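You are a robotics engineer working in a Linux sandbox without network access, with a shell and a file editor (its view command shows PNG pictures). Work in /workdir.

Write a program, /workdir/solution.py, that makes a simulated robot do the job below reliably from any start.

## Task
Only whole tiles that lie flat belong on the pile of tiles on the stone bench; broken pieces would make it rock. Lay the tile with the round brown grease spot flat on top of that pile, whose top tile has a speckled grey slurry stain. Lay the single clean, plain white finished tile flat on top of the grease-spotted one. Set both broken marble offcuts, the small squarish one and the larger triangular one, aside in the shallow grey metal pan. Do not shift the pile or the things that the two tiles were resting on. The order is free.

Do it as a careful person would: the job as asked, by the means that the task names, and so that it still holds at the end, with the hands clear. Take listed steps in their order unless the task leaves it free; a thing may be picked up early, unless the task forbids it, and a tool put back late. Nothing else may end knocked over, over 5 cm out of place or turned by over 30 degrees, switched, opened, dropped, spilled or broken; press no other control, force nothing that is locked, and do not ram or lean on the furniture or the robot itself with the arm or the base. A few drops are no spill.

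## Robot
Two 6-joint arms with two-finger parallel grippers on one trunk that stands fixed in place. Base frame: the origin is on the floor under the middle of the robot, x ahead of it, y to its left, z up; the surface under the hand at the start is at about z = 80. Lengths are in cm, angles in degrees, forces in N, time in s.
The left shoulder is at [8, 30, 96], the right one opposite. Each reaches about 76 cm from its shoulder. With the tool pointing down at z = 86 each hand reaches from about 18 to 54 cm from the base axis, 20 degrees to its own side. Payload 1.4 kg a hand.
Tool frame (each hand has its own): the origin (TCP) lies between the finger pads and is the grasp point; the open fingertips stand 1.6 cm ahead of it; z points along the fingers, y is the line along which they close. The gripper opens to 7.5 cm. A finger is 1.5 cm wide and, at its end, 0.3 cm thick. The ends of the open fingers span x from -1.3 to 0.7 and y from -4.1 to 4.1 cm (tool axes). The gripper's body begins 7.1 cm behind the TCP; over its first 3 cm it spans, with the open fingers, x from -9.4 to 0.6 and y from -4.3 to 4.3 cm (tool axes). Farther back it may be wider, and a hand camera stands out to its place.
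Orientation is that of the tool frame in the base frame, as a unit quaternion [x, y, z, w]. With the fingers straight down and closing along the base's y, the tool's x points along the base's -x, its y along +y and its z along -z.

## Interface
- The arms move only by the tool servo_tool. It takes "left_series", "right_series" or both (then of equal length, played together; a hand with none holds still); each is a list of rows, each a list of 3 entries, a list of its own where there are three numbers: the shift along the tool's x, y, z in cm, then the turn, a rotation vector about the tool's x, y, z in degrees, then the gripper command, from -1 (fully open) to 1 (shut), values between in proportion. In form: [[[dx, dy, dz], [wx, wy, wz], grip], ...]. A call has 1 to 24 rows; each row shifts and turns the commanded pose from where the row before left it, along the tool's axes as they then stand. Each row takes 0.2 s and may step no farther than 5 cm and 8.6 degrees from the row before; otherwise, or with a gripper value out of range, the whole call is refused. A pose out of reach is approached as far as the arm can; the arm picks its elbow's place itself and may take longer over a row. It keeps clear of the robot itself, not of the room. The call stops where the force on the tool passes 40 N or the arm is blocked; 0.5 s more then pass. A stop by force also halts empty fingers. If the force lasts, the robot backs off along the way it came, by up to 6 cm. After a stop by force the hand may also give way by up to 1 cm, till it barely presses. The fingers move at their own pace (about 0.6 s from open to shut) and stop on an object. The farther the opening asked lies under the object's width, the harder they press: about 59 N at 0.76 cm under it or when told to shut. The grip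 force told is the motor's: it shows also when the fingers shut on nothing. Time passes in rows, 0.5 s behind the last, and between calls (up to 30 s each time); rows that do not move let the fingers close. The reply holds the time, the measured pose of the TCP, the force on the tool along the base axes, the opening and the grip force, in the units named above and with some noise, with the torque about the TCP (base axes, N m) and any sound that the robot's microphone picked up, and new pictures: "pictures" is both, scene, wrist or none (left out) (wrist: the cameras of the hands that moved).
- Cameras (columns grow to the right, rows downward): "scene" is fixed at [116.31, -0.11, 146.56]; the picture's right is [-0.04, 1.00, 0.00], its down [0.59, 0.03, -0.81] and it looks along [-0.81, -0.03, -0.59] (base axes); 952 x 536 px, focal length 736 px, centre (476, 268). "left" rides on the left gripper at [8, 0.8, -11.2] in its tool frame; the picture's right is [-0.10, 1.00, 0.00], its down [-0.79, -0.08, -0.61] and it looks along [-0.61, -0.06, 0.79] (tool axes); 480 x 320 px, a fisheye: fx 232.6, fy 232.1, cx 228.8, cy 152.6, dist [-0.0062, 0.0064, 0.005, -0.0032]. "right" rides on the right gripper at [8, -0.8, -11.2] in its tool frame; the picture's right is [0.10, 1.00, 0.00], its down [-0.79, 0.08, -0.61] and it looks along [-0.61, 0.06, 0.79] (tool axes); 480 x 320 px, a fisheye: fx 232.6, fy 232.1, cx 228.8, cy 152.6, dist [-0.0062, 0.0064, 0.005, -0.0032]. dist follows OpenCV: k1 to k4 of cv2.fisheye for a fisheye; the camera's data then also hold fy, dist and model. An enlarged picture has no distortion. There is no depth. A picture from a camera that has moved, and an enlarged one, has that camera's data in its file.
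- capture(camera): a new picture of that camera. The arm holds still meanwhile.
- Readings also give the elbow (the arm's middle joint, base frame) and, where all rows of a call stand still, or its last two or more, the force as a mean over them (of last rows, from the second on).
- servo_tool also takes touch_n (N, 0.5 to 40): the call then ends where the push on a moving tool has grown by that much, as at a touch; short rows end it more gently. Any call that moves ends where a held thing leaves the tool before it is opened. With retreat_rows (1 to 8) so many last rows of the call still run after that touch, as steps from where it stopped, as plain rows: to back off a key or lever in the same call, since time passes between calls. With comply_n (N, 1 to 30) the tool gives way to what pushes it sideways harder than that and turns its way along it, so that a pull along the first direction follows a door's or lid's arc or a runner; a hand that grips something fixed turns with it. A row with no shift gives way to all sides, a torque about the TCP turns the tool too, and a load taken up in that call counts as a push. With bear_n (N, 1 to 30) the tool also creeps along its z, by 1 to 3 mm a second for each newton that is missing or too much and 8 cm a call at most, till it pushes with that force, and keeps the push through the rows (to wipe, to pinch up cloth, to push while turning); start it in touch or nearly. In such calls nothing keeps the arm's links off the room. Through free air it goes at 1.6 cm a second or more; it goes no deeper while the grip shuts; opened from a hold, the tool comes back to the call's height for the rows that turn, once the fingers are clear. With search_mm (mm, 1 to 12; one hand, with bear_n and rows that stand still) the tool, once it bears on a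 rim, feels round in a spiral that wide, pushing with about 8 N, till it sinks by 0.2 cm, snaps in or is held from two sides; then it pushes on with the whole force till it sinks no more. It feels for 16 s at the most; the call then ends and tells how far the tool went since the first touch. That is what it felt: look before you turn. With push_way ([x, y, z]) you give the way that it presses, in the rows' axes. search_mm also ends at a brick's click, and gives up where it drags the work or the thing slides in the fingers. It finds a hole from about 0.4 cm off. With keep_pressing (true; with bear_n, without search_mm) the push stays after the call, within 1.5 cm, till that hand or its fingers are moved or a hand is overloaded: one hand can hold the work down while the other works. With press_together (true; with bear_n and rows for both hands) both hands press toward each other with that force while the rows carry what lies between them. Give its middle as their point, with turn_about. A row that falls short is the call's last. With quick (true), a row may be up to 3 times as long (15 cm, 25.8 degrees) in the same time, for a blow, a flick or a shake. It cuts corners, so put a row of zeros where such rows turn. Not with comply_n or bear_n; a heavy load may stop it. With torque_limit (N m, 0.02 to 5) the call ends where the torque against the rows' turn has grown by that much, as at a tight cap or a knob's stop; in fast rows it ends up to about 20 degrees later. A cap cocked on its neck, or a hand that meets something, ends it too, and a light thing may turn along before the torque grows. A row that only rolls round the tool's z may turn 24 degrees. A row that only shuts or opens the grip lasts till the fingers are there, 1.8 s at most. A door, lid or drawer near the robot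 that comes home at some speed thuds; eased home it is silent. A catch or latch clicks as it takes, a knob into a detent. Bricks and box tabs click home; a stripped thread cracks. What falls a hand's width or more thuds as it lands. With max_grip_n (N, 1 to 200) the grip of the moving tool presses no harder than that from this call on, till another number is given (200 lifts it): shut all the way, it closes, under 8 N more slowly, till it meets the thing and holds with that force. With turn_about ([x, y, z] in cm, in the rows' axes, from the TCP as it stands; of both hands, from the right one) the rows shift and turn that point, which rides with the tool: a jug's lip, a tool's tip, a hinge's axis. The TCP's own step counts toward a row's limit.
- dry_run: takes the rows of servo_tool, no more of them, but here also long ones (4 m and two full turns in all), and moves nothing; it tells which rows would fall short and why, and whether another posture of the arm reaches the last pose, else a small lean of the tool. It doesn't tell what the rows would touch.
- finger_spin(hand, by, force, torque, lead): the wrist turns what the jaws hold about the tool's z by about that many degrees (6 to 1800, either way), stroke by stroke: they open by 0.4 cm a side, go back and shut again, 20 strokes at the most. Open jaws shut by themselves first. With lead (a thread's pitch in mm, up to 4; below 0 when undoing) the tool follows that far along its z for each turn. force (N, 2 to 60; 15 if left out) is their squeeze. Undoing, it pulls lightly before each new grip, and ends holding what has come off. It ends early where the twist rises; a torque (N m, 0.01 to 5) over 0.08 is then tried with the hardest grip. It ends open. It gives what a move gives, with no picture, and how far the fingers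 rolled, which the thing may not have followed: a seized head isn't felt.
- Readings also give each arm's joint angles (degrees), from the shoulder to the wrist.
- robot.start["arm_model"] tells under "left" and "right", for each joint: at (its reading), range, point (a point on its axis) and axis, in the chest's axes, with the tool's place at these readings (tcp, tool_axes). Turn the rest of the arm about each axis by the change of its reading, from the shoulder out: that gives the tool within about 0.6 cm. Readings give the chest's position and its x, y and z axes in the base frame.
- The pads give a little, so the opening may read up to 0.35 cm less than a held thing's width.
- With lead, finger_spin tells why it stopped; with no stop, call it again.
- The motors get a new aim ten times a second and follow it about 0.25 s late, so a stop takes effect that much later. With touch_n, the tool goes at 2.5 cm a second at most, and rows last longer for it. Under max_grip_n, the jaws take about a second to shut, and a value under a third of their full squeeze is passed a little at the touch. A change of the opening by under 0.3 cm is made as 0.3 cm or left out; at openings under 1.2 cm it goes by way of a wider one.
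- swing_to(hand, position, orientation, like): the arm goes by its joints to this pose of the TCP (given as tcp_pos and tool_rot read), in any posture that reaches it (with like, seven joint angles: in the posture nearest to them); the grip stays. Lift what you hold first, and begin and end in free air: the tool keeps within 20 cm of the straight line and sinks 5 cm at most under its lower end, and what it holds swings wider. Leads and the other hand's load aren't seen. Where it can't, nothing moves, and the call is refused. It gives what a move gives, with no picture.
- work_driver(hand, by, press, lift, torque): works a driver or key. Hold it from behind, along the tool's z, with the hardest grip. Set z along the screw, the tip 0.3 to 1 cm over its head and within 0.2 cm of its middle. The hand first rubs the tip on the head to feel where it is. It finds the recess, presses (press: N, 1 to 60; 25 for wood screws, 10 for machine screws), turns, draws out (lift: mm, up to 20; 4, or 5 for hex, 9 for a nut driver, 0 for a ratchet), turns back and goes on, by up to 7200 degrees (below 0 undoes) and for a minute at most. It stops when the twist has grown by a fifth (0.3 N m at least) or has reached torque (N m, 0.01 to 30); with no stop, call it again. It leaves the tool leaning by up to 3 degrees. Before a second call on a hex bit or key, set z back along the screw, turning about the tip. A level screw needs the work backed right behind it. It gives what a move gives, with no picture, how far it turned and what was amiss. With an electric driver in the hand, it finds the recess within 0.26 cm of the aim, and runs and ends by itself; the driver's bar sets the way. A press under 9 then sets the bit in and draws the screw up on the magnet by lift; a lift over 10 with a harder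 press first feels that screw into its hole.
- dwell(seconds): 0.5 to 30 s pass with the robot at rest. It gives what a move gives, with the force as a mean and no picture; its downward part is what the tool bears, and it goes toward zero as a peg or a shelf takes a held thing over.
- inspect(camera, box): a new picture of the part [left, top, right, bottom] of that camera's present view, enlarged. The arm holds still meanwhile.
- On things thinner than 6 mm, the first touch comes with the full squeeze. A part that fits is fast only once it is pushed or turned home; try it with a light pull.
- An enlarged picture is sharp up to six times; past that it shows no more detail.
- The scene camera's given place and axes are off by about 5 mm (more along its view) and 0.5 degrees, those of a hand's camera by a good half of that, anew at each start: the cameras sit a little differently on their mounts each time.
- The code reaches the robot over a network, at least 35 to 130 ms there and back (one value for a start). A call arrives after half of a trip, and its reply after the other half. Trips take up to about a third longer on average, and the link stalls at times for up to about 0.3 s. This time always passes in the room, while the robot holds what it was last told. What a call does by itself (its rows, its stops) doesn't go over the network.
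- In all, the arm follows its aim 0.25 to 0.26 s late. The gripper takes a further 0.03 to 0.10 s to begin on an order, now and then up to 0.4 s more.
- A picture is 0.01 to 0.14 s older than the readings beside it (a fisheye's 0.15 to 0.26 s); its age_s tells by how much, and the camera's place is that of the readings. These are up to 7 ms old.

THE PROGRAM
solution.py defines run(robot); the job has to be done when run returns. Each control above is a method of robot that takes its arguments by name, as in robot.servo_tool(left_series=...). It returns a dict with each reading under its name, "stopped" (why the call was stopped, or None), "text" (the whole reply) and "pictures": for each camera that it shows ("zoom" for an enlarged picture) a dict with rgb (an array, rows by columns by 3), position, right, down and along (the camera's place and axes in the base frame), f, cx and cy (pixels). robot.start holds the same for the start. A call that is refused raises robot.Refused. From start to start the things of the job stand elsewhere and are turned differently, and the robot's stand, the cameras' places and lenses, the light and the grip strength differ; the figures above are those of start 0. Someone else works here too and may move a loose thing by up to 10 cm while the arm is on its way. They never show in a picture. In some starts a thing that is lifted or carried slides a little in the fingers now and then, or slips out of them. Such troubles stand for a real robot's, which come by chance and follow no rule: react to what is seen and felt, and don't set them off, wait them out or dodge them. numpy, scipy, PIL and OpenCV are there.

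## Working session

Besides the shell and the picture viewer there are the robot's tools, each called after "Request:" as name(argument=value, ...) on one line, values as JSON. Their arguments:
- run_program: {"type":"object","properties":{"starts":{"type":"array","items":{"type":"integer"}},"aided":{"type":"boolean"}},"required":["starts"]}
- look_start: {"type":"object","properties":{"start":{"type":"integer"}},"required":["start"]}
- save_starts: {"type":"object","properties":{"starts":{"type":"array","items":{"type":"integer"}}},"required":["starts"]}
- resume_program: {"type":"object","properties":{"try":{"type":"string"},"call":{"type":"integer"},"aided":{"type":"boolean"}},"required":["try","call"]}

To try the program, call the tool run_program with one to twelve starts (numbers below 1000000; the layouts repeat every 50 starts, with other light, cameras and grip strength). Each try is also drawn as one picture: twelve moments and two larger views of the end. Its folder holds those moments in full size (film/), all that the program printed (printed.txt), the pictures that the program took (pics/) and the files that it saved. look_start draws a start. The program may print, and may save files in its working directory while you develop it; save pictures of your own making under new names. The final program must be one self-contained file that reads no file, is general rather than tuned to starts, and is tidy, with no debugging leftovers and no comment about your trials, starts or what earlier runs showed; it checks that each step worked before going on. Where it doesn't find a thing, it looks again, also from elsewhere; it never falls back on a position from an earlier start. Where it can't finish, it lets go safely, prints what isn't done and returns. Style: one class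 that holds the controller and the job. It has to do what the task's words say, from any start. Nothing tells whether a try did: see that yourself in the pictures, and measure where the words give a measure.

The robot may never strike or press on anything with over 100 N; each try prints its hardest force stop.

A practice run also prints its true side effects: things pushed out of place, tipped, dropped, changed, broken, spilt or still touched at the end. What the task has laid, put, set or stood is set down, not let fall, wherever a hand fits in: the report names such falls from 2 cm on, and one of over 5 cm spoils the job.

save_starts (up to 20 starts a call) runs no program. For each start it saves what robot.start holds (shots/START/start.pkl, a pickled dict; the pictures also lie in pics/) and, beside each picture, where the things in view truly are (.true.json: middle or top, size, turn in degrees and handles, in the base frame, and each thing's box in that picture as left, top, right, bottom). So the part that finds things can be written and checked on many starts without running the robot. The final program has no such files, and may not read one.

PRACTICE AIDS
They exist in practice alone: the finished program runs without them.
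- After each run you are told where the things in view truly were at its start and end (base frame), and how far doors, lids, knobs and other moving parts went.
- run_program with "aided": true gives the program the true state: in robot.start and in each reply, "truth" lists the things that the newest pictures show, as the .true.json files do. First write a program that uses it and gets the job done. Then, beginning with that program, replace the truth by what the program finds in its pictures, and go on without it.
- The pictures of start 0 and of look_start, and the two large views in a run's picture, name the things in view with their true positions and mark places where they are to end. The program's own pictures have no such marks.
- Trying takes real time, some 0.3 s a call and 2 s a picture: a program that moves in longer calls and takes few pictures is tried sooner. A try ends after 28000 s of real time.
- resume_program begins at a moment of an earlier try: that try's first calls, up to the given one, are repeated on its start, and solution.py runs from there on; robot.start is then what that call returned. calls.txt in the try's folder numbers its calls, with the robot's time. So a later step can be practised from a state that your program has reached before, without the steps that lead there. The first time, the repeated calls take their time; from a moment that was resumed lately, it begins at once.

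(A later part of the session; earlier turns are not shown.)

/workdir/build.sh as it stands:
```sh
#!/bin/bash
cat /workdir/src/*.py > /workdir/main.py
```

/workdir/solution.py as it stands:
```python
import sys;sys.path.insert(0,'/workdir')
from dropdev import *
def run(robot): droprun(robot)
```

```bash
cd /workdir; cat src/50_move.py src/60_tiles.py
```

```text
    # -------------------------------------------------------------- moving

    def call(self, control, **arguments):
        self.reply = {**self.reply, **getattr(self.robot, control)(**arguments)}
        return self.reply

    def steer(self, hand, aims, **options):
        """Send the steps from each aim to the next.  False if the hand was stopped on the way."""
        sizes = norm(step_between(aims[:-1], aims[1:]).reshape(-1, 2, 3))
        aims = np.concatenate([aims[:1], *map(self.between, aims, aims[1:], (sizes / ROW).max(1).astype(int) + 1)])
        steps = step_between(aims[:-1], aims[1:]).reshape(-1, 2, 3) @ axes(aims[:-1])
        grip = float(np.clip(1 - 2 * self.arms[hand].opening / OPEN, -1, 1))
        rows = [[*step.tolist(), grip] for step in steps]
        for first in range(0, len(rows), 24):
            if self.call("servo_tool", **{hand + "_series": rows[first:first + 24]}, **options)["stopped"]:
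                return False
        return True

    def send(self, hand, path, **options):
        """Lead the hand from its present reading through these.  Each joint's aim runs ahead by
        as much as friction holds it back, so it changes sides where the joint turns round."""
        arm, path = self.arms[hand], np.concatenate([self.reading(hand)[None], path])
        leads = [arm.lead]
        for change in np.nan_to_num(np.diff(self.joints_for(hand, path), axis=0)):
            leads.append(np.clip(leads[-1] + 5 * change, -FRICTION, FRICTION))
        arm.lead = leads[-1]
        return self.steer(hand, self.to_command(hand, path, np.array(leads)), **options)

    def bear(self, hand, share):
        """Take up a share of the load's weight, or hand it over, without moving."""
        before = self.to_command(hand, self.reading(hand))
        self.arms[hand].borne = share
        after = self.to_command(hand, self.reading(hand))
        return self.steer(hand, np.concatenate([before[None], self.between(before, after, 5)]))

    def grip(self, hand, opening, steps=1):
        """Open or shut the fingers on the spot."""
        for value in np.linspace(self.width(hand), opening, steps + 1)[1:]:
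            self.arms[hand].opening = value
            self.send(hand, np.array([self.reading(hand)] * 2))

    def shut(self, hand, width):
        """Close the fingers gently to a thing's width, and then squeeze with a single order;
        a small last step might be left out, and the grip would stay weak."""
        self.grip(hand, width, steps=max(1, int((self.width(hand) - width) / 0.6)))
        self.grip(hand, 0.0)

    @staticmethod
    def between(start, end, count):
        return nudged(start, np.linspace(0, 1, count + 1)[1:, None] * step_between(start, end))

    def line(self, hand, goal, pace=2.0, settle=0, **options):
        """Move straight to a true pose, so many cm a row, and then work off the joints' lag."""
        goal = self.to_reading(hand, goal, 3)
        for attempt in range(settle + 1):
            step = step_between(self.reading(hand), goal)
            if attempt and norm(step[:3]) < 0.12 and norm(step[3:]) < 0.5:
                break
            count = int(max(norm(step[:3]), norm(step[3:]) / 2.5) / min(pace, 3.0)) + 1
            if not self.send(hand, self.between(self.reading(hand), goal, count), **options):
                return False
        return True

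    def reach(self, hand, goal, pace=2.0, settle=0):
        if not self.line(hand, goal, pace, settle):
            raise Setback(f"the {hand} hand was stopped: {self.reply['stopped']}")

    def creep(self, hand, goal, pace, settle):
        """Move straight in short legs, each of which makes up for what the last one missed."""
        here = self.tool(hand)
        for leg in self.between(here, goal, int(norm(place(goal) - place(here)) / 1.6) + 1)[:-1]:
            self.reach(hand, leg, pace)
        self.reach(hand, goal, pace, settle)

    def route(self, hand, goal, room):
        """Joint angles along the shortest way to a pose that keeps well clear of everything."""
        arm, here = self.arms[hand], self.tool(hand)
        opening = max(self.width(hand), arm.opening)

        def joints(tool):
            return self.joints_for(hand, self.to_reading(hand, tool, 3))

        def eased(tool):
            options = [shifted(tool, rise * UP - back * tool[:3, 2])
                       for rise, back in ((6, 0), (12, 0), (0, 6), (8, 6), (16, 6))]
            return [[]] + [[joints(option)] for option in options if self.leeway(hand, option) > 0]

        start, end = self.joints_for(hand, self.reading(hand)), joints(goal)
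        if np.isnan(start).any():
            start = np.array(self.reply[hand + "_joint angles"])[JOINTS]
        middles = [[], [joints(self.rest_pose(hand))], [(start + end) / 2 - [0, 20, 10, -20, 0, 0]]]
        ways = [np.array([start, *first, *middle, *last, end])
                for first, middle, last in product(eased(here), middles, eased(goal))]
        ways.sort(key=lambda way: norm(np.diff(way, axis=0)).sum())
        need = np.minimum(self.clearance(hand, np.array([here, goal]), opening, load=arm.load) - 0.2, room)
        best, best_spare = None, -1.0
        for way in ways:
            way = np.concatenate([np.linspace(a, b, int(np.abs(b - a).max() / 4) + 2)
                                  for a, b in zip(way, way[1:])])
            if np.isnan(way).any() or (way[1:] < arm.limits[:, 0] - 3).any() or (way[1:] > arm.limits[:, 1] + 3).any():
                continue
            tools = self.to_true(hand, self.forward(hand, way)[0])
            wanted = np.minimum(room, (need + 0.15 * norm(place(tools)[:, None] - place(tools)[[0, -1]])).min(1))
            spare = (self.clearance(hand, tools, opening, load=arm.load) - wanted).min()
            if spare > best_spare:
                best, best_spare = way, spare
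            if spare >= 0:
                break
        if best is None:
            raise Setback(f"the {hand} hand finds no clear way")
        return best

    def travel(self, hand, goal, room=3.0, pace=3.2):
        """Bring the hand to a true pose through free air, by its joints."""
        way = self.route(hand, goal, room)
        fine = np.concatenate([np.linspace(a, b, 8, endpoint=False) for a, b in zip(way, way[1:])] + [way[-1:]])
        tools = self.forward(hand, fine)[0]
        steps = step_between(tools[:-1], tools[1:])
        rows = np.cumsum(np.maximum(norm(steps[:, :3]), norm(steps[:, 3:]) / 2.2)) / pace
        marks = np.linspace(0, rows[-1], int(rows[-1]) + 2)[1:]
        path = tools[1:][np.minimum(np.searchsorted(rows, marks), len(rows) - 1)]
        if not self.send(hand, path):
            raise Setback(f"the {hand} hand was stopped: {self.reply['stopped']}")
        self.reach(hand, goal)

    def rest_pose(self, hand):
        return hand_pose([30, 44 * SIDES[hand], BENCH + 22], 30 * SIDES[hand], 75)

    def rest(self, hand):
        if norm(place(self.tool(hand)) - place(self.rest_pose(hand))) > 4:
            self.travel(hand, self.rest_pose(hand))

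    def make_room_for(self, hand):
        other = HANDS[1 - HANDS.index(hand)]
        if self.arms[other].load is None:
            self.rest(other)

    # -------------------------------------------------------------- looking

    def capture(self, source):
        return self.view(source, self.call("capture", camera=source)["pictures"][source])

    def zoom_view(self, thing, margin=20):
        """An enlarged picture of the part of the scene camera's view that holds a thing."""
        spots = pixels(self.scene, self.camera("scene"), apply(self.where(thing), at_height(1.25 * thing.outline, 0)))
        size = np.array(self.scene["rgb"].shape[1::-1])
        low, high = np.maximum(spots.min(0) - margin, 0), np.minimum(spots.max(0) + margin, size)
        if (high - low < 1.5 * margin).any():
            return None
        box = [int(edge) for edge in (*low, *high)]
        return self.view("scene", self.call("inspect", camera="scene", box=box)["pictures"]["zoom"])

    def look(self, hand):
        """Update the things, and the arm, from the hand's camera."""
        return self.take_in(self.capture(hand))

    def watch(self, things, need=FOUND):
        """Update each of the things from an enlarged scene picture."""
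        shares = {}
        for thing in things:
            view = self.zoom_view(thing)
            shares.update(self.observe(view, [thing], need) if view else {})
        return shares

    def sight(self, hand, thing, close=False):
        """Make sure with the hand's camera, or else the scene's, that a thing is where it was or
        close to there.  From close by, the fingers and their shadow may hide much of it."""
        view = self.capture(hand)
        if self.take_in(view).get(thing.name, close) >= (0.3 if close else FOUND):
            return
        if not close:
            self.loosen(thing, [1, 1, 0.05, 0, 0, 5])
            if self.observe(view, [thing], need=0.7).get(thing.name, 0) >= 0.7:
                return
        if self.watch([thing], need=0.7).get(thing.name, 0) < 0.7:
            raise Setback(f"the {thing.name} is not where it was")
        self.look(hand)

    def approach(self, thing, planner):
        """Bring a hand to where it sees a thing closely, until the plan made from there holds."""
        hand = None
        for _ in range(4):
            plan = planner(thing)
            step = step_between(self.tool(plan.hand), plan.path[0])
            if plan.hand == hand and norm(step[:3]) < 3 and norm(step[3:]) < 15:
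                self.arms[hand].opening = plan.opening
                return plan
            hand = plan.hand
            self.make_room_for(hand)
            self.arms[hand].opening = plan.opening
            self.travel(hand, plan.path[0])
            self.sight(hand, thing)
        return plan

    # -------------------------------------------------------------- holding

    def take_hold(self, hand, thing, where, deviations):
        thing.origin, thing.holder, thing.pose = thing.pose, hand, np.linalg.inv(self.tool(hand)) @ where
        self.arms[hand].load, self.arms[hand].borne = thing, 0.0
        self.set_doubt(thing, deviations)

    def let_go(self, thing, z):
        """Note that a thing now lies flat with its top at height z."""
        where = self.where(thing)
        self.arms[thing.holder].load, thing.holder = None, None
        thing.pose = pose([*place(where)[:2], z], turn(heading(where) * UP))
        self.set_doubt(thing, [0.7, 0.7, 0.1, 0.05, 0.05, 4])

    def check_hold(self, thing):
        """Make sure that a thing is still between the fingers, shut them again if they have
        gone slack, and see where it has slid to."""
        for _ in range(4):
            if self.reply[thing.holder + "_grip_force"] < 25:
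                self.grip(thing.holder, 0.0)
        self.loosen(thing, [0.7, 0.05, 0.7, 3, 5, 3] if thing.name in TILES else [0.4, 0.1, 0.4, 2, 5, 2])
        if thing.name in TILES and self.watch([thing]).get(thing.name, 1) < FOUND:
            self.loosen(thing, [1.5, 0.1, 1.5, 6, 15, 6])
            self.watch([thing])
        self.look(thing.holder)
        if self.width(thing.holder) < 0.4:
            raise Setback(f"the {thing.name} slipped out of the fingers")

    # -------------------------------------------------------------- the tiles

    @staticmethod
    def finger_face():
        z, x = np.meshgrid(np.arange(FINGER_TIP, -6.7, -0.3), np.arange(FINGER_EDGE, -9.5, -0.285))
        return np.c_[x.ravel(), 0 * x.ravel(), z.ravel()][(x >= np.interp(z, FINGER_Z, FINGER_X)).ravel()]

    def overhang(self, grips):
        """How far a tile must overhang the pile for the lower finger to stay clear of it."""
        points = apply(grips, self.finger_face())
        return np.where(np.abs(points[..., 1]) < 6.6, points[..., 0], -9).max(-1) + 7.5 + 0.7

    def pinches(self, tile, support):
        """Ways to pinch a tile by its faces clear of its support: the tool's pose in the tile's
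        axes, the overhang that the lower finger needs on the pile, and a cost."""
        frame, face = levelled(tile.pose), self.finger_face()
        beneath = apply(np.linalg.inv(frame) @ support.pose, at_height(support.outline, 0))[:, :2]
        spots = np.array(list(product(np.arange(-8, -4, 0.2), np.arange(-6.6, 6.7, 0.2), [-SLAB / 2])))
        found = []
        for roll, yaw in product((-90, 90), range(-60, 61, 10)):
            grips = hand_pose(spots, yaw, 0, roll)
            points = apply(grips, face)[..., :2]
            under = outside(TILE, points) < 0
            count = under.sum(1)
            middle = (points * under[..., None]).sum(1) / np.maximum(count, 1)[:, None]
            spread = (points - middle[:, None]) * under[..., None]
            spread = np.swapaxes(spread, 1, 2) @ spread / np.maximum(count, 1)[:, None, None]
            sag = norm(np.linalg.solve(spread + 1e-3 * np.eye(2), middle[..., None])[..., 0])
            gap, overhang = outside(beneath, points).min(1), self.overhang(grips)
            cost = sag + 40 * np.maximum(0.9 - gap, 0) + 8 * np.maximum(overhang - 3.5, 0)
            usable = (count > 25) & (gap > 0.5) & (overhang < 5.2) & ~(under & (face[:, 2] < -4)).any(1)
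            found += [Record(grip=grips[i], overhang=overhang[i], cost=cost[i], pivot=min(7.5, beneath[:, 0].max()))
                      for i in np.flatnonzero(usable)[np.argsort(cost[usable])][:40:4]]
        return found

    def laid_pose(self, overhang, tip=0):
        """Where the tile is to be when it is let go over the pile."""
        return tipped(levelled(self.things[self.top].pose) @ pose([-overhang, 0, SLAB]), 7.5, tip)

    @staticmethod
    def pinch_path(grip):
        """The poses from which a hand looks at a tile and slides on to it."""
        ahead = unit(grip[:3, 2] * [1, 1, 0])
        before = nudged(grip, np.r_[-4.5 * ahead, 4 * np.cross(UP, ahead)])
        return np.array([shifted(before, 8 * UP), before, grip])

    @staticmethod
    def carry_path(start, end):
        height = max(place(start)[2], place(end)[2]) + 3.5
        return np.array([start, *(shifted(tool, (height - place(tool)[2]) * UP) for tool in (start, end)), end])

    def along(self, corners):
        return np.concatenate([corners[:1], *(self.between(a, b, 6) for a, b in zip(corners, corners[1:]))])

    def tip_costs(self, hand, paths, tiles):
        """The cost of each tilt of a tile, by how near to their stops it brings the joints."""
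        spare = np.minimum(self.leeway(hand, paths[..., 1, :, :]), self.leeway(hand, paths[..., 2, :, :], tiles) + 2)
        return (2.5 * TIPS + self.stretch(hand, paths[..., 2, :, :])
                + 3 * np.maximum(6 - spare, 0) + 1000 * (spare < 1.5))

    def plan_tile(self, tile):
        """The cheapest pinch with which one arm can take the tile to the pile.  Where the wrist
        cannot hold the tool level, the tile is tipped as it is taken or laid."""
        frame, plans = levelled(tile.pose), []
        options = self.pinches(tile, self.things[tile.name + " support"])
        takes = np.array([[tipped(frame, option.pivot, tip) for tip in TIPS] for option in options])
        lays = np.array([[self.laid_pose(option.overhang, tip) for tip in TIPS] for option in options])
        paths = [np.array([[self.pinch_path(where @ option.grip) for where in row]
                           for option, row in zip(options, wheres)]) for wheres in (takes, lays)]
        for hand in HANDS if options else ():
            costs = [self.tip_costs(hand, *ends) for ends in zip(paths, (takes, lays))]
            for option, take, lay, take_cost, lay_cost in zip(options, *paths, *costs):
                for tip, path, cost in zip(TIPS, take, take_cost):
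                    detour = norm(step_between(self.tool(hand), path[0])[3:]) > 15
                    plans.append(Record(hand=hand, grip=option.grip, pivot=option.pivot, tip=tip, path=path,
                                        lay=lay[lay_cost.argmin()], opening=min(OPEN, 3.2 + 0.45 * tip),
                                        cost=option.cost + cost + lay_cost.min() + 6 * detour))
        for plan in sorted(plans, key=lambda plan: plan.cost)[:200]:
            load = Record(outline=TILE, pose=np.linalg.inv(plan.grip))
            carry = self.along(self.carry_path(plan.path[2], plan.lay[2]))
            stages = [(self.along(plan.path), plan.opening, None), (carry, SLAB, None),
                      (carry[4:-4], SLAB, load), (self.along(plan.lay[1:]), 4.0, None)]
            if plan.cost < 1000 and all(
                    self.leeway(plan.hand, path).min() > 0
                    and self.clearance(plan.hand, path, opening, [tile.name], held).min() > 0.4
                    for path, opening, held in stages):
                return plan
        raise Setback(f"no way to pinch the {tile.name}")

    def take_tile(self, tile):
        plan = self.approach(tile, self.plan_tile)
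        hand = plan.hand

        def pinched():
            return tipped(levelled(tile.pose), plan.pivot, plan.tip)

        self.reach(hand, self.pinch_path(pinched() @ plan.grip)[1], settle=2)
        self.sight(hand, tile, close=True)
        self.creep(hand, pinched() @ plan.grip, pace=0.8, settle=2)
        self.look(hand)
        self.shut(hand, SLAB + 0.1)
        if not 0.5 < self.width(hand) < 1.4:
            raise Setback(f"the fingers did not close on the {tile.name}")
        self.take_hold(hand, tile, pinched(), [0.1, 0.2, 0.1, 1, 1, 1])
        self.bear(hand, 1.0)

    def plan_laying(self, tile):
        """Where to let the tile go, as it now sits in the fingers, and by how much it is tipped."""
        grip = np.linalg.inv(tile.pose)
        wheres = np.array([self.laid_pose(self.overhang(grip), tip) for tip in TIPS])
        best = self.tip_costs(tile.holder, np.array([self.pinch_path(where @ grip) for where in wheres]), wheres).argmin()
        return wheres[best] @ grip, TIPS[best]

    def lay_tile(self, tile):
        hand = tile.holder
        self.reach(hand, self.carry_path(self.tool(hand), self.plan_laying(tile)[0])[1], pace=1.2, settle=1)
        self.check_hold(tile)
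        goal = self.plan_laying(tile)[0]
        self.reach(hand, shifted(goal, max(3.5, place(self.tool(hand))[2] - place(goal)[2]) * UP), pace=1.2, settle=1)
        for height in (1.3, 0.0):
            self.check_hold(tile)
            goal, tip = self.plan_laying(tile)
            self.reach(hand, shifted(goal, height * UP), pace=0.8, settle=3)
        self.release_tile(tile, place(self.laid_pose(0))[2], tip)

    def release_tile(self, tile, z, tip):
        hand, here = tile.holder, self.tool(tile.holder)
        self.bear(hand, 0.0)
        self.let_go(tile, z)
        for opening in np.geomspace(1.6, min(OPEN, 4.5 + 0.5 * tip), 4):
            self.grip(hand, opening)
            self.reach(hand, here)
        self.creep(hand, self.pinch_path(here)[1], pace=1.2, settle=1)
        self.reach(hand, self.pinch_path(here)[0], pace=1.2)

    def misfit(self, tile):
        """A tile's pose in the axes of the place where it would lie flush on the pile."""
        return np.linalg.inv(self.laid_pose(0)) @ levelled(tile.pose)

    def on_pile(self, tile):
        return tile.holder is None and (np.abs(place(self.misfit(tile))) < [7.0, 5.5, 0.7]).all()

    def is_flush(self, tile, tolerance):
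        misfit = self.misfit(tile)
        return (self.on_pile(tile) and norm(place(misfit)[:2]) < tolerance
                and abs(heading(misfit)) < 4.5 * tolerance)

    def push_path(self, tile, normal, pitch):
        """The poses by which a hand pushes one side of a tile into line with the sloping edges
        of both open fingers: from where it looks, from where it starts, and where it ends."""
        edge = pose([*(normal * TILE[0]), 0], turn(np.degrees(np.arctan2(-normal[1], -normal[0])) * UP))
        grip = hand_pose([0, 0, 0], 0, pitch) @ pose([-np.interp(0.7, FINGER_Z, FINGER_X), 0, -0.7])
        start = levelled(tile.pose) @ edge @ pose([-RUN_UP, 0, 0])
        end = self.laid_pose(0) @ edge @ pose([-0.35, 0, 0])
        end = end @ pose([0, place(np.linalg.inv(end) @ start)[1], 0])
        return np.array([shifted(start, 5 * UP), start, end]) @ grip

    def plan_push(self, tile):
        """A hand and its way for pushing the side of the tile that juts out most."""
        normals, plans = outward(TILE), []
        juts = (apply(self.misfit(tile), at_height(TILE, 0))[:, :2] @ normals.T).max(0) - (TILE * normals).sum(1)
        normal = normals[juts.argmax()]
        for hand, pitch in product(HANDS, (52, 48, 56, 60, 44, 66)):
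            path = self.push_path(tile, normal, pitch)
            spare = self.leeway(hand, self.along(path)).min()
            if spare > 0 and self.clearance(hand, self.along(path)[:7], OPEN).min() > 0.5:
                near = norm(place(self.tool(hand)) - place(path[0])) < 15
                cost = abs(pitch - 52) - min(spare, 12) + self.stretch(hand, path[2]) - 3 * near
                plans.append(Record(hand=hand, normal=normal, pitch=pitch, path=path, opening=OPEN, cost=cost))
        if not plans:
            raise Setback(f"no way to push the {tile.name} into line")
        return min(plans, key=lambda plan: plan.cost)

    def push_tile(self, tile):
        plan = self.approach(tile, self.plan_push)
        self.reach(plan.hand, plan.path[1], settle=2)
        self.look(plan.hand)
        above, start, end = self.push_path(tile, plan.normal, plan.pitch)
        self.creep(plan.hand, end, pace=0.5, settle=1)
        for tool in (start, above):
            self.reach(plan.hand, tool)
        push = place(end) - place(start)
        tile.pose = pose(place(tile.pose) + push * max(0, 1 - RUN_UP / norm(push)), axes(self.laid_pose(0)))
        self.set_doubt(tile, [0.7, 0.7, 0.1, 0.05, 0.05, 3])

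    def stack_tile(self, tile):
        if tile.holder is None and not self.on_pile(tile):
            self.take_tile(tile)
        if tile.holder:
            self.lay_tile(tile)
        for pushes in range(5):
            view = self.zoom_view(tile)
            if not (view and self.observe(view, [tile]).get(tile.name, 0) >= FOUND
                    and self.on_pile(tile) and self.recognise([view], tile)):
                del self.things[tile.name]
                raise Setback(f"the {tile.name} is not on the pile")
            if self.is_flush(tile, min(0.8 + 0.1 * pushes + 0.2 * self.setbacks[tile.name], 1.4)):
                self.stacked.append(tile.name)
                return
            self.push_tile(tile)
        raise Setback(f"the {tile.name} is not in line with the pile")
```

```bash
cd /workdir; cat src/70_offcuts.py src/80_job.py; cat devsol.py devjob.py dropdev.py off.py
```

```text
    # -------------------------------------------------------------- the offcuts

    @staticmethod
    def clasps(offcut):
        """Ways to take an offcut by its edges, with the fingertips just clear of the bench:
        the tool's pose in the offcut's axes, the offcut's span as the jaws start to shut, the
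        skew by which they may turn it, its width when they have done so, and a cost."""
        normals, found = outward(offcut.outline), []
        for corner, normal in zip(offcut.outline, normals):
            depths = (corner - offcut.outline) @ normal
            if depths.max() > OPEN - 2:
                continue
            parallel = (normals @ normal).min() < -0.94
            through = np.zeros(2) if parallel else offcut.outline[depths.argmax()]
            middle = through + ((corner - through) @ normal - depths.max() / 2) * normal
            across = np.degrees(np.arctan2(normal[1], normal[0]))
            for side, skew, pitch in product((-90, 90), range(-44, 45, 11) if parallel else (-8, 0, 8),
                                             (90, 80, 70, 60, 53, 46, 42, 100, 112, 124)):
                grip = hand_pose([*middle, 0], across + side + skew, pitch) @ pose([0.1, 0, -1.1])
                tips = apply(grip, np.array([[x, 0, FINGER_TIP] for x in (FINGER_EDGE, FINGER_X[-1])]))
                span = 2 * np.abs((offcut.outline - middle) @ grip[:2, 1]).max()
                found.append(Record(grip=shifted(grip, (0.15 - SLAB - tips[:, 2].min()) * UP),
                                    span=span, skew=skew, width=depths.max(),
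                                    cost=0.15 * abs(pitch - 85) + 0.6 * abs(skew)))
        return found

    @staticmethod
    def descent(tools):
        """The poses by which a hand comes down to one near the bench: from where it looks,
        from where it carries, and lower."""
        path = [shifted(tools, height * UP) for height in (4.0, 2.0, 0.0)]
        return np.stack([path[0] @ pose([0, 0, -5.5]), *path], -3)

    def room_in_pan(self, points, offcut):
        """How far points lie inside the pan's walls and away from the other offcut."""
        room = -outside(self.prism(self.things["pan"])[0], points) - PAN_WALL
        for name in (OFFCUTS.keys() & self.things.keys()) - {offcut.name}:
            room = np.minimum(room, outside(self.prism(self.things[name])[0], points))
        return room

    def in_pan(self, offcut):
        corners = self.prism(offcut)[0]
        return offcut.holder is None and outside(self.prism(self.things["pan"])[0], corners).max() < 0.5

    def plan_stowing(self, hand, offcut, grip, width):
        """The best pose of a hand for setting an offcut down in the pan, with its cost."""
        source, opening = self.where(offcut), width + 1.4
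        spots = np.array(list(product(np.arange(-6, 6.1, 0.75), np.arange(-3.75, 3.8, 0.75), [0])))
        spots = apply(self.things["pan"].pose, spots) + (PAN_FLOOR + SLAB + 0.1 - PAN_HEIGHT) * UP
        turns = np.arange(-180, 180, 12)[:, None]
        wheres = pose(spots, turn((heading(source) + turns[..., None]) * UP))
        fingers = apply(grip, self.finger_points(opening))
        shape = np.concatenate([self.rim(offcut), fingers[fingers[:, 2] < PAN_HEIGHT - SLAB]])
        room = self.room_in_pan(apply(wheres, shape), offcut).min(-1)
        costs = 14 * np.maximum(2.0 - room, 0) + 0.03 * np.abs(turns) + 0.6 * norm(spots - place(source))
        if not any(self.is_done(name) for name in OFFCUTS if name != offcut.name):
            corners = apply(np.linalg.inv(wheres) @ self.things["pan"].pose, at_height(0.55 * PAN, 0))
            costs += 5 * (8 - outside(offcut.outline, corners).max(-1))
        tools, costs = wheres[room > 0.7] @ grip, costs[room > 0.7]
        spare = self.leeway(hand, self.descent(tools)[:, 1::2]).min(-1) if len(tools) else costs
        costs = costs + 1.5 * np.maximum(10 - spare, 0) + self.stretch(hand, tools)
        order = np.flatnonzero(spare > 2)[np.argsort(costs[spare > 2])][:400]
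        for first in range(0, len(order), 40):
            chosen = order[first:first + 40]
            gaps = self.clearance(hand, self.descent(tools[chosen])[:, 1:], opening, [offcut.name]).min(-1)
            if gaps.max() > 0.6:
                best = chosen[np.argmin(costs[chosen] + 12 * np.maximum(1.5 - gaps, 0) + 1000 * (gaps <= 0.6))]
                return Record(tool=tools[best], cost=costs[best])
        return None

    def footprints(self, offcut):
        """The outline and height of each other thing on the bench."""
        others = [thing for thing in self.things.values() if thing is not offcut and thing.holder is None]
        return [(outline, top - BENCH) for outline, _, top in map(self.prism, others)]

    def open_spots(self, offcut, start):
        """Places on the bench, the best first, where an offcut would lie in the open, not far
        from the start and near the pan."""
        spots = np.array(list(product(range(34, 55, 2), range(-40, 41, 2), start[2:])))
        crowding = sum(np.maximum(5 + min(height, 6) - outside(outline, spots), 0)
                       for outline, height in self.footprints(offcut))
        ways = norm(spots - start) + 1.3 * norm(spots - place(self.things["pan"].pose))
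        return spots[np.argsort(8 * crowding + ways)]

    def plan_parking(self, hand, offcut, grip, width):
        """A pose of a hand for setting an offcut down in the open, with its cost."""
        source = offcut.origin if offcut.holder else offcut.pose
        turns = turn(np.array([[0], [-25], [25], [-50], [50], [-75], [75]]) * UP)
        wheres = pose(self.open_spots(offcut, place(source))[:50, None], turns @ axes(source))
        paths = self.descent(wheres.reshape(-1, 4, 4) @ grip)
        load = Record(outline=offcut.outline, pose=np.linalg.inv(grip))
        for path in paths[self.leeway(hand, paths).min(-1) > 5][:30]:
            if self.clearance(hand, path, width + 1.4, [offcut.name], load).min() > 1:
                return Record(tool=path[-1], cost=0.0)
        return None

    def clasp_plans(self, offcut):
        """The clasps with which an arm can take the offcut, the cheapest first."""
        options, plans = self.clasps(offcut), []
        paths = self.descent(offcut.pose @ np.array([option.grip for option in options]))
        for hand in HANDS:
            detours = norm(step_between(self.tool(hand), paths[:, 0])[:, 3:]) > 15
            spares = self.leeway(hand, paths).min(-1)
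            for i, play in product(np.flatnonzero(spares > 2), (2.6, 1.6)):
                opening = min(OPEN, options[i].span + play)
                gap = self.clearance(hand, paths[i], opening, [offcut.name]).min()
                cost = (options[i].cost + 1.5 * max(10 - spares[i], 0) + 12 * max(1.5 - gap, 0)
                        + 5 * (2.6 - play) + 5 * detours[i] + self.stretch(hand, paths[i, -1]))
                if gap > (0.4 if self.setbacks[offcut.name] else 0.7):
                    plans.append(Record(**dict(vars(options[i]), hand=hand, opening=opening, path=paths[i], cost=cost)))
        return sorted(plans, key=lambda plan: plan.cost)

    def carry_plans(self, offcut):
        """Clasps with which an arm can take the offcut to the pan or, failing that and only
        after a setback, to a better place on the bench."""
        clasps = self.clasp_plans(offcut)[:80]
        for planner in (self.plan_stowing, self.plan_parking)[:1 + self.setbacks[offcut.name]]:
            plans = []
            for plan in clasps:
                end = len(plans) < 6 and planner(plan.hand, offcut, plan.grip, plan.width)
                if end:
                    plan.cost += end.cost
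                    plans.append(plan)
            if plans:
                return plans
        return []

    def plan_offcut(self, offcut):
        plans = self.carry_plans(offcut)
        if not plans:
            raise Setback(f"no way to take the {offcut.name} to the pan")
        return min(plans, key=lambda plan: plan.cost)

    def rakes(self, offcut, way):
        """Tool poses with both fingertips just behind an offcut, for sliding it along the way."""
        angles = np.array(list(product(range(-90, 91, 5), (42, 48, 55, 65, 80), range(-180, 180, 8))))
        tools = hand_pose([0, 0, 0], *angles.T) @ pose([0, 0, -FINGER_TIP])
        tools = tools[(np.abs(tools[:, 2, 1]) < 0.45) & (np.abs(tools[:, :3, 1] @ way) < 0.6)]
        points = apply(tools, self.finger_points(RAKE))
        lowest = points[..., 2].min(1, keepdims=True)
        front = np.where(points[..., 2] < lowest + SLAB, points @ way, -np.inf).max(1, keepdims=True)
        back = (at_height(offcut.outline, 0) @ axes(offcut.pose).T @ way).min()
        tools = shifted(tools, place(offcut.pose) + (back - 0.6 - front) * way + (0.3 - SLAB - lowest) * UP)
        return tools[lowest[:, 0] > -0.8]

    def plan_raking(self, offcut):
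        """A hand and its way for raking an offcut into the open."""
        shifts = self.open_spots(offcut, place(offcut.pose)) - place(offcut.pose)
        shifts = shifts[(norm(shifts) > 4) & (norm(shifts) < 22)]
        swept = apply(offcut.pose, self.rim(offcut)) + np.linspace(0, 1, 12)[:, None, None, None] * shifts[:, None]
        gaps = np.array([outside(outline, swept).min(-1) for outline, _ in self.footprints(offcut)])
        plans, tried = [], []
        for shift in shifts[(gaps >= np.minimum(gaps[:, :1] - 0.2, 1.0)).all((0, 1))]:
            if plans or any(norm(shift - other) < 3.5 for other in tried):
                continue
            tried.append(shift)
            for hand in HANDS:
                tools = self.rakes(offcut, unit(shift))
                tools = tools[self.leeway(hand, tools) > 5]
                for tool in tools[np.argsort(self.clearance(hand, tools, RAKE))[-20:]] if len(tools) else ():
                    path, end = self.descent(tool), shifted(tool, shift)
                    way = np.concatenate([path, self.between(tool, end, 10), self.descent(end)])
                    gap = self.clearance(hand, way, RAKE, [offcut.name]).min()
                    if gap > 0.1 and self.leeway(hand, way).min() > 2:
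                        detour = norm(step_between(self.tool(hand), path[0])[3:]) > 15
                        cost = (25 * max(1.5 - gap, 0) + 15 * norm(tool[:3, 1] @ np.c_[UP, unit(shift)])
                                + 5 * detour + self.stretch(hand, tool))
                        plans.append(Record(hand=hand, path=path, shift=shift, opening=RAKE, cost=cost))
        if not plans:
            raise Setback(f"no way to rake the {offcut.name} into the open")
        return min(plans, key=lambda plan: plan.cost)

    def rake_offcut(self, offcut):
        plan = self.approach(offcut, self.plan_raking)
        hand, grip = plan.hand, np.linalg.inv(offcut.pose) @ plan.path[-1]
        self.descend(hand, offcut, grip)
        self.creep(hand, shifted(self.tool(hand), plan.shift), pace=0.5, settle=1)
        offcut.pose = shifted(offcut.pose, plan.shift - 0.6 * unit(plan.shift))
        self.reach(hand, shifted(self.tool(hand), -unit(plan.shift)), pace=0.5)
        for tool in self.descent(self.tool(hand))[1::-1]:
            self.reach(hand, tool, pace=1.2, settle=1)
        if not self.find_offcut(offcut.name, [self.capture(hand)]):
            raise Setback(f"the {offcut.name} did not come along")

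    def descend(self, hand, offcut, grip):
        """Come down to a pose by an offcut, following it with the hand's camera."""
        self.reach(hand, self.descent(offcut.pose @ grip)[1], settle=1)
        self.sight(hand, offcut, close=True)
        for stage, pace in ((2, 1.0), (3, 0.7)):
            self.reach(hand, self.descent(offcut.pose @ grip)[stage], pace, settle=stage)
            self.look(hand)
        self.reach(hand, offcut.pose @ grip, pace=0.5, settle=1)

    def take_offcut(self, offcut):
        plan = self.approach(offcut, self.plan_offcut)
        hand = plan.hand
        self.descend(hand, offcut, shifted(plan.grip, 0.3 * UP))
        self.reach(hand, shifted(offcut.pose @ plan.grip, -0.25 * UP), pace=0.3)
        self.shut(hand, plan.width)
        if not plan.width - 1.0 < self.width(hand) < plan.span + 0.8:
            raise Setback(f"the fingers did not close on the {offcut.name}")
        skew = plan.skew if self.width(hand) < plan.width + 0.3 else 0
        self.take_hold(hand, offcut, offcut.pose @ pose(rotation=turn(skew * UP)), [0.3, 0.4, 0.3, 3, 1, 5])
        self.arms[hand].borne = 1.0

    def stowing_pose(self, offcut):
        hand = offcut.holder
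        stowing = self.plan_stowing(hand, offcut, np.linalg.inv(offcut.pose), self.width(hand))
        if stowing is None:
            self.park_offcut(offcut)
            raise Setback(f"the {offcut.name} needs another grip to go into the pan")
        return stowing.tool

    def park_offcut(self, offcut):
        """Set an offcut down in the open, or else where it was."""
        hand, grip = offcut.holder, np.linalg.inv(offcut.pose)
        parking = self.plan_parking(hand, offcut, grip, self.width(hand))
        self.set_offcut_down(offcut, parking.tool if parking else offcut.origin @ grip)

    def set_offcut_down(self, offcut, tool):
        hand, path = offcut.holder, self.descent(tool)
        self.travel(hand, path[1], room=1.2, pace=2.0)
        self.reach(hand, path[2], pace=1.0, settle=1)
        self.reach(hand, path[3], pace=0.7, settle=2)
        self.let_go(offcut, place(tool @ offcut.pose)[2] - 0.1)
        self.grip(hand, min(OPEN, self.width(hand) + 1.4), steps=2)
        for tool in path[1::-1]:
            self.reach(hand, tool, pace=1.2, settle=1)
        return hand

    def stow_offcut(self, offcut):
        if offcut.holder is None and self.setbacks[offcut.name] and not self.carry_plans(offcut):
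            self.rake_offcut(offcut)
            offcut = self.things[offcut.name]
        if offcut.holder is None:
            self.take_offcut(offcut)
        hand = offcut.holder
        self.reach(hand, shifted(self.tool(hand), (BENCH + SLAB + 4.0 - place(self.where(offcut))[2]) * UP), 1.0, 1)
        self.check_hold(offcut)
        self.travel(hand, self.descent(self.stowing_pose(offcut))[1], room=1.2, pace=2.0)
        self.check_hold(offcut)
        if not (self.confirm_pan(self.capture(hand)) or self.find_pan([*self.sweep()])):
            raise Setback("the pan is not where it was")
        self.make_room_for(hand)
        self.set_offcut_down(offcut, self.stowing_pose(offcut))
        self.sight(hand, offcut)
        if not self.in_pan(offcut):
            raise Setback(f"the {offcut.name} is not in the pan")

    # -------------------------------------------------------------- the job

    def is_done(self, name):
        if name in TILES:
            return name in self.stacked
        return {name, "pan"} <= self.things.keys() and self.in_pan(self.things[name])

    def left_to_do(self):
        return [name for name in (*OFFCUTS, *TILES) if not self.is_done(name)]

    def held(self):
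        return [arm.load for arm in self.arms.values() if arm.load]

    def next_thing(self):
        """What is in a hand, or else what has given the least trouble and may be done now."""
        if self.held():
            return self.held()[0].name
        ready = [name for name in self.left_to_do()
                 if self.setbacks[name] < PATIENCE and (name != TILES[1] or self.is_done(TILES[0]))]
        return min(ready, key=lambda name: self.setbacks[name], default=None)

    def bring(self, name):
        """Bring one thing to its place."""
        if not {name, "pan" if name in OFFCUTS else "pile"} <= self.things.keys():
            raise Setback(f"the {name} or its place was not found")
        (self.stow_offcut if name in OFFCUTS else self.stack_tile)(self.things[name])

    def back_off(self, hand):
        """Open an empty hand that is close to something and draw it back along its fingers."""
        tool = self.tool(hand)
        if self.clearance(hand, tool, OPEN) < 2:
            self.grip(hand, min(OPEN, self.width(hand) + 2))
            self.line(hand, shifted(tool, 6 * unit(0.2 * UP - tool[:3, 2])), pace=1.0)

    def put_back(self, thing):
        """Set a tile down where it was taken from, or an offcut on the bench."""
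        if thing.name in OFFCUTS:
            self.park_offcut(thing)
            return
        hand = thing.holder
        for tool in self.carry_path(self.tool(hand), levelled(thing.origin) @ np.linalg.inv(thing.pose))[1:]:
            self.line(hand, tool, pace=1.0, settle=2)
        self.release_tile(thing, place(thing.origin)[2], 0)

    def free_hands(self, keep=False):
        """Note what has slipped out, put back what is still held (unless it is to be kept),
        and take the empty hands clear."""
        self.call("dwell", seconds=0.5)
        for thing in self.held():
            if self.width(thing.holder) < 0.4:
                self.let_go(thing, place(thing.origin)[2])
            elif not keep:
                self.put_back(thing)
        for hand in HANDS:
            if self.arms[hand].load is None:
                self.back_off(hand)

    def recover(self, name):
        """After a setback: go on once more with what is held, or else look everything over."""
        self.setbacks[name] += 1
        self.free_hands(keep=self.setbacks[name] % 2)
        if not self.held():
            self.review()

    def attempt(self, step, *arguments):
        """Run a step.  False after a setback."""
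        try:
            step(*arguments)
        except (Setback, self.robot.Refused) as setback:
            print("Setback:", setback)
            return False
        return True

    def work(self):
        """Bring each thing to its place, until a last look finds them all there."""
        if self.attempt(self.survey) or self.attempt(self.survey):
            for _ in range(ATTEMPTS):
                name = self.next_thing()
                if name is None:
                    break
                if not self.attempt(self.bring, name):
                    self.attempt(self.recover, name)
                elif not self.left_to_do():
                    self.attempt(self.review)
        self.attempt(self.free_hands)
        for hand in HANDS:
            self.attempt(self.rest, hand)
        print("Not done: " + ", ".join(self.left_to_do()) if self.left_to_do() else "Done.")


def run(robot):
    TileJob(robot).work()
import sys;sys.path.insert(0,'/workdir')
from devjob import *
def run(robot): devrun(robot)
import sys;sys.path.insert(0,'/workdir')
from off import *
import os,traceback,copy
def named(lst):
    d={}
    for t in lst:
        n={'slurry-stained tile':'pile','settling pan':'pan','drying rack':'rack','spare polishing wheel':'wheel'}.get(t['name'],t['name'])
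        if n=='marble offcut': n='small offcut' if max(t['size'])<5 else 'triangular offcut'
        d[n]=t
    return d
class Dev(TileJob):
    n=0;calls=0;T={};log=[];draw=True
    def call(self,control,**a):
        self.calls+=1
        if self.calls>700: raise SystemExit('too many calls')
        if not hasattr(self,'cmd'): self.cmd={h:self.reading(h) for h in HANDS};self.soft=[]
        r=super().call(control,**a)
        for h in HANDS:
            for d,w,g in a.get(h+'_series',[]): self.cmd[h]=self.cmd[h]@pose(d,turn(w))
            if h+'_series' in a: self.soft.append((self.calls,h,self.joints_for(h,self.cmd[h]),self.joints_for(h,self.reading(h)),self.strains(h,self.reading(h))[2],place(self.tool(h))))
        if control in('capture','inspect'):
            if 'truth' in r:
                tr=r['truth'];self.T={**self.T,**named(tr['things'] if isinstance(tr,dict) else tr)}
            self.log.append((control,a,{k:v for k,v in r.items() if k!='text'},self.calls,copy.deepcopy({k:getattr(self,k) for k in('state','doubt','things','arms','stacked','setbacks','T')})))
        if r.get('stopped'): print('   STOPPED',self.calls,r['stopped'])
        return r
    def err(self,t):
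        n={'rack':'rack','wheel':'wheel'}.get(t.kind,t.name)
        if n not in self.T: return ''
        T=self.T[n];w=self.where(t);c=apply(w,np.array([[0,0,-(t.height if t.name!='pile' else 1)/2]]))[0]
        return '%s/%.1f'%(np.round(c-T['centre'],2),(heading(w)+(0 if t.name in OFFCUTS else 90)-T['yaw']+90)%180-90)+(' tilt %.1f/%s'%(np.degrees(np.arccos(min(1,w[2,2]))),T['tilt']) if T['tilt'] or w[2,2]<.9999 else '')
    def observe(self,view,things,*a,**k):
        things=list(things);before={h:self.tool(h) for h in HANDS}
        sh=super().observe(view,things,*a,**k)
        self.n+=1
        if not sh: return sh
        if self.draw: cv2.imwrite('o%04d_%s.jpg'%(self.calls,view.source),overlay(self,view,[t for t in self.things.values() if t.kind!='pan'],2 if view.source!='scene' else 1))
        print(' obs',self.calls,view.source[0],'' if view.source=='scene' else 'd%.1f'%norm(step_between(before[view.source],self.tool(view.source))[:3]),' | '.join('%s %.2f %s'%(str(t.name)[:4] if t.kind in('marble','offcut') else t.kind,sh[t.name],self.err(t)) for t in things if t.name in sh))
        return sh
    def reach(self,hand,goal,pace=2.,settle=0):
        super().reach(hand,goal,pace,settle)
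        print(' reach',hand,'call',self.calls,place(goal),'miss',step_between(goal,self.tool(hand)),'F',self.reply[hand+'_contact_force'],'w',self.width(hand))
    def grip(self,hand,opening,steps=1):
        a=self.tool(hand);super().grip(hand,opening,steps)
        print(' grip',hand,'call',self.calls,opening,'->',self.width(hand),self.reply[hand+'_grip_force'],'moved',step_between(a,self.tool(hand)),'F',self.reply[hand+'_contact_force'])
    def bear(self,hand,share):
        a=self.tool(hand);r=super().bear(hand,share)
        print(' bear',hand,'call',self.calls,share,'moved',step_between(a,self.tool(hand)),'F',self.reply[hand+'_contact_force'],self.reply[hand+'_grip_force']);return r
    def dump(self): pickle.dump((self.robot.start,self.log),open('log.pkl','wb'));pickle.dump(self.soft,open('soft.pkl','wb'))

    def find_pan(self,views):
        r=super().find_pan(views);print('FIND pan',self.calls,len(views),r,r and self.err(self.things['pan']));return r
    def confirm_pan(self,v):
        r=super().confirm_pan(v);print('FIND confirm pan',self.calls,r,self.err(self.things['pan']));return r
    def find_offcut(self,name,views):
        r=super().find_offcut(name,views);print('FIND',name,self.calls,len(views),r,r and self.err(self.things[name]));return r
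    def find_tile(self,name,views):
        r=super().find_tile(name,views);print('FIND',name,self.calls,len(views),r,r and self.err(self.things[name]));return r
for _n in 'rake_offcut take_tile lay_tile release_tile push_tile take_offcut set_offcut_down review put_back bring'.split():
    def _w(self,*a,_n=_n,**k):
        print('##',_n,self.calls,'t=%.0f'%self.reply['t'],[getattr(x,'name',x) for x in a if not isinstance(x,np.ndarray)]);return getattr(TileJob,_n)(self,*a,**k)
    setattr(Dev,_n,_w)
def devrun(robot,draw=True):
    sys.stdout=open('dev.txt','w',buffering=1)
    j=Dev(robot);j.draw=draw;t0=time.process_time()
    try: j.work()
    except (Exception,SystemExit): traceback.print_exc(file=sys.stdout)
    print('END calls',j.calls,'t=%.0f'%j.reply['t'],'cpu %.0f'%(time.process_time()-t0))
    j.dump();sys.stdout.close();sys.stdout=sys.__stdout__
    print(''.join(l for l in open('dev.txt') if l.startswith(('Setback','Not done','Done','END','Traceback','   STOP')))[-1200:])

def snap(run,s,call):
    st,log=logged(run,s);j=Dev(Record(start=st));j.draw=False
    for c,a,r,n,d in log:
        if n==call:
            j.__dict__.update(d);j.reply=r;j.calls=n
            return j,j.view(a['camera'],r['pictures']['zoom' if c=='inspect' else a['camera']])

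def devresume(robot,run,s,call,review=False):
    sys.stdout=open('dev.txt','w',buffering=1)
    j,v=snap(run,s,call);start=j.robot.start;j.draw=True
    class Wrap:
        def __getattr__(s,k): return start if k=='start' else getattr(robot,k)
    j.robot=Wrap();j.survey=j.review if review else (lambda:0);t0=time.process_time()
    try: j.work()
    except (Exception,SystemExit): traceback.print_exc(file=sys.stdout)
    print('END calls',j.calls,'t=%.0f'%j.reply['t'],'cpu %.0f'%(time.process_time()-t0))
    j.dump();sys.stdout.close();sys.stdout=sys.__stdout__
    print(''.join(l for l in open('dev.txt') if l.startswith(('Setback','Not done','Done','END','Traceback','   STOP')))[-1200:])
from devjob import *
def droprun(robot,yaw=0,lift=2.5):
    """practice: let each tile go over its gap, and record what the cameras then show"""
    sys.stdout=open('dev.txt','w',buffering=1)
    j=Dev(robot);j.draw=False;rng=np.random.default_rng(int(abs(robot.start['right_tcp_pos'][0])*1000));out=[]
    try:
        j.survey()
        for name in TILES:
            t=j.things[name];j.take_tile(t);h=t.holder
            a,b=j.tool(h),j.plan_laying(t)[0];z=max(place(a)[2],place(b)[2])+lift
            a,b=(shifted(x,(z-place(x)[2])*UP) for x in(a,b))
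            j.reach(h,a,1.2,1);j.check_hold(t)
            f=rng.uniform(.3,.7);mid=j.between(a,b,100)[int(f*100)]
            if yaw:
                w=mid@t.pose;c=[pose(place(w),turn(y*UP)@axes(w))@np.linalg.inv(t.pose) for y in(yaw,-yaw)]
                mid=max(c,key=lambda x:j.leeway(h,x,w))
            j.reach(h,mid,1.2);was=j.where(t)
            j.call('servo_tool',**{h+'_series':[[[0,0,0],[0,0,0],1-2*3.0/OPEN]]*4})
            j.let_go(t,place(t.origin)[2]);j.arms[h].opening=3.0
            j.free_hands();del j.things[name];views=list(j.sweep())
            print('DROP',name[:4],h,'f %.2f'%f,place(was),'->',{k:j.T[name][k] for k in('centre','yaw','tilt')})
            out.append((name,was,[(v.source,v.picture,{k:x for k,x in v.reply.items() if k not in('pictures','text','truth')}) for v in views],j.log[-1][4],j.calls))
    except (Exception,SystemExit): traceback.print_exc(file=sys.stdout)
    pickle.dump((robot.start,out),open('drop.pkl','wb'));j.dump();sys.stdout.close();sys.stdout=sys.__stdout__
    print(''.join(l for l in open('dev.txt') if l.startswith(('Setback','DROP','Traceback','main.Setback','   STOP')))[-900:])
from main import *
import pickle,json,time,sys
np.set_printoptions(precision=int(__import__("os").environ.get("PR",2)),suppress=True,linewidth=170)
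def start(s): return pickle.load(open(f'/workdir/shots/{s}/start.pkl','rb'))
def truth(s):
    d={}
    for t in json.load(open(f'/workdir/shots/{s}/pics/000_scene.true.json'))['things']:
        n={'slurry-stained tile':'pile','settling pan':'pan','drying rack':'rack','spare polishing wheel':'wheel'}.get(t['name'],t['name'])
        if n=='marble offcut': n='small offcut' if t['size'][0]<5 else 'triangular offcut'
        d[n]=t
    return d
def job(s): return TileJob(Record(start=start(s)))
def overlay(j,view,things,k=2):
    im=cv2.resize(view.picture['rgb'][:,:,::-1],None,fx=k,fy=k,interpolation=cv2.INTER_CUBIC);cam=j.camera(view.source)
    for t in things:
        rows=j.edge_points(view,t)
        for u in pixels(view.picture,cam,apply(j.where(t),rows[:,0])): cv2.circle(im,tuple(((u+.5)*k*16-8).astype(int)),16,(0,0,255),-1,cv2.LINE_AA,4)
    return im
def inject(j,T,dev=None):
    g=lambda n:pose(T[n]['centre'][:2]+[T[n]['foot_top_z'][1]],turn(T[n]['yaw']*UP))
    r=pose(rotation=turn(-90*UP));d=dev or [.02,.02,.02,.02,.02,.05]
    for n in('pile','grease-spotted tile','finished tile'):
        j.add_thing(n,'marble',TILE,11. if n=='pile' else 1.,levelled(g(n)@r),d,.49)
    j.add_thing('rack','rack',RACK,7.,g('rack')@r,d);j.add_thing('wheel','wheel',WHEEL,12.5,g('wheel'),d)
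    j.add_thing('pan','pan',PAN,2.2,g('pan')@r,d)
def parked(j):
    for h in HANDS:
        p=j.rest_pose(h);j.reply={**j.reply,h+'_tcp_pos':place(p),h+'_tool_rot':Rotation.from_matrix(axes(p)).as_quat()}
def logged(run,s): return pickle.load(open(f'/workdir/runs/{run:03d}_start{s}/log.pkl','rb'))
S8=[2,5,7,8,9,10,12,14,19,25,28,39]
```

```bash
cd /workdir; cp -r src src_bak5; ./build.sh && cp main.py solution.py && python -c "import solution"
```

```text
(no output)
```

Request:
run_program(starts=[31])

```text
start 31: the program ran to its end; ended at 320 s after 271 calls; force stops 0; side effects: none; picture: runs/029_start31/film.png
truly, at the start (base frame, cm): grease-spotted tile middle [58.5, -20.2, 87.5], turned 90.0 degrees; slurry-stained tile middle [59.0, 0.0, 90.5], turned 90.0 degrees; finished tile middle [56.4, 22.5, 93.0], turned 90.0 degrees; marble offcut middle [36.5, 12.4, 80.5], turned 17.0 degrees; settling pan middle [39.6, -6.4, 81.1], turned 4.0 degrees; marble offcut middle [44.0, -39.5, 80.5], turned 145.0 degrees; drying rack middle [59.0, -25.0, 83.5], turned 90.0 degrees; spare polishing wheel middle [56.5, 22.9, 86.2], turned 90.0 degrees; raw tile middle [59.0, 0.0, 88.5], turned 90.0 degrees; raw tile middle [59.0, 0.0, 89.5], turned 90.0 degrees; raw tile middle [59.0, 0.0, 87.5], turned 90.0 degrees; raw tile middle [59.0, 0.0, 84.5], turned 90.0 degrees; raw tile middle [59.0, 0.0, 83.5], turned 90.0 degrees; raw tile middle [59.0, 0.0, 82.5], turned 90.0 degrees; raw tile middle [59.0, 0.0, 81.5], turned 90.0 degrees; raw tile middle [59.0, 0.0, 80.5], turned 90.0 degrees
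truly, at the end (base frame, cm): grease-spotted tile middle [58.8, 0.8, 91.4], turned 90.0 degrees; slurry-stained tile middle [59.2, 0.1, 90.4], turned 90.0 degrees; finished tile middle [58.6, 1.0, 92.4], turned 90.0 degrees; marble offcut middle [40.8, -2.5, 80.9], turned 30.0 degrees; settling pan middle [39.6, -6.5, 81.1], turned 4.0 degrees; marble offcut middle [38.7, -7.7, 80.9], turned 145.0 degrees; spare polishing wheel middle [56.5, 22.9, 86.3], turned 90.0 degrees; drying rack middle [59.0, -25.0, 83.5], turned 90.0 degrees; green belt button middle [68.0, 64.0, 88.2], slid to -0.0 (shut 0.0, open 0.5)
truly, parts that move: green belt button slides from 0 (shut) to 5 (open) mm: -0 at the start, -0 to -0 on the way, -0 at the end; bench scale tare button slides from 0 (shut) to 2 (open) mm: -0 at the start, -0 to -0 on the way, -0 at the end
Done.
```

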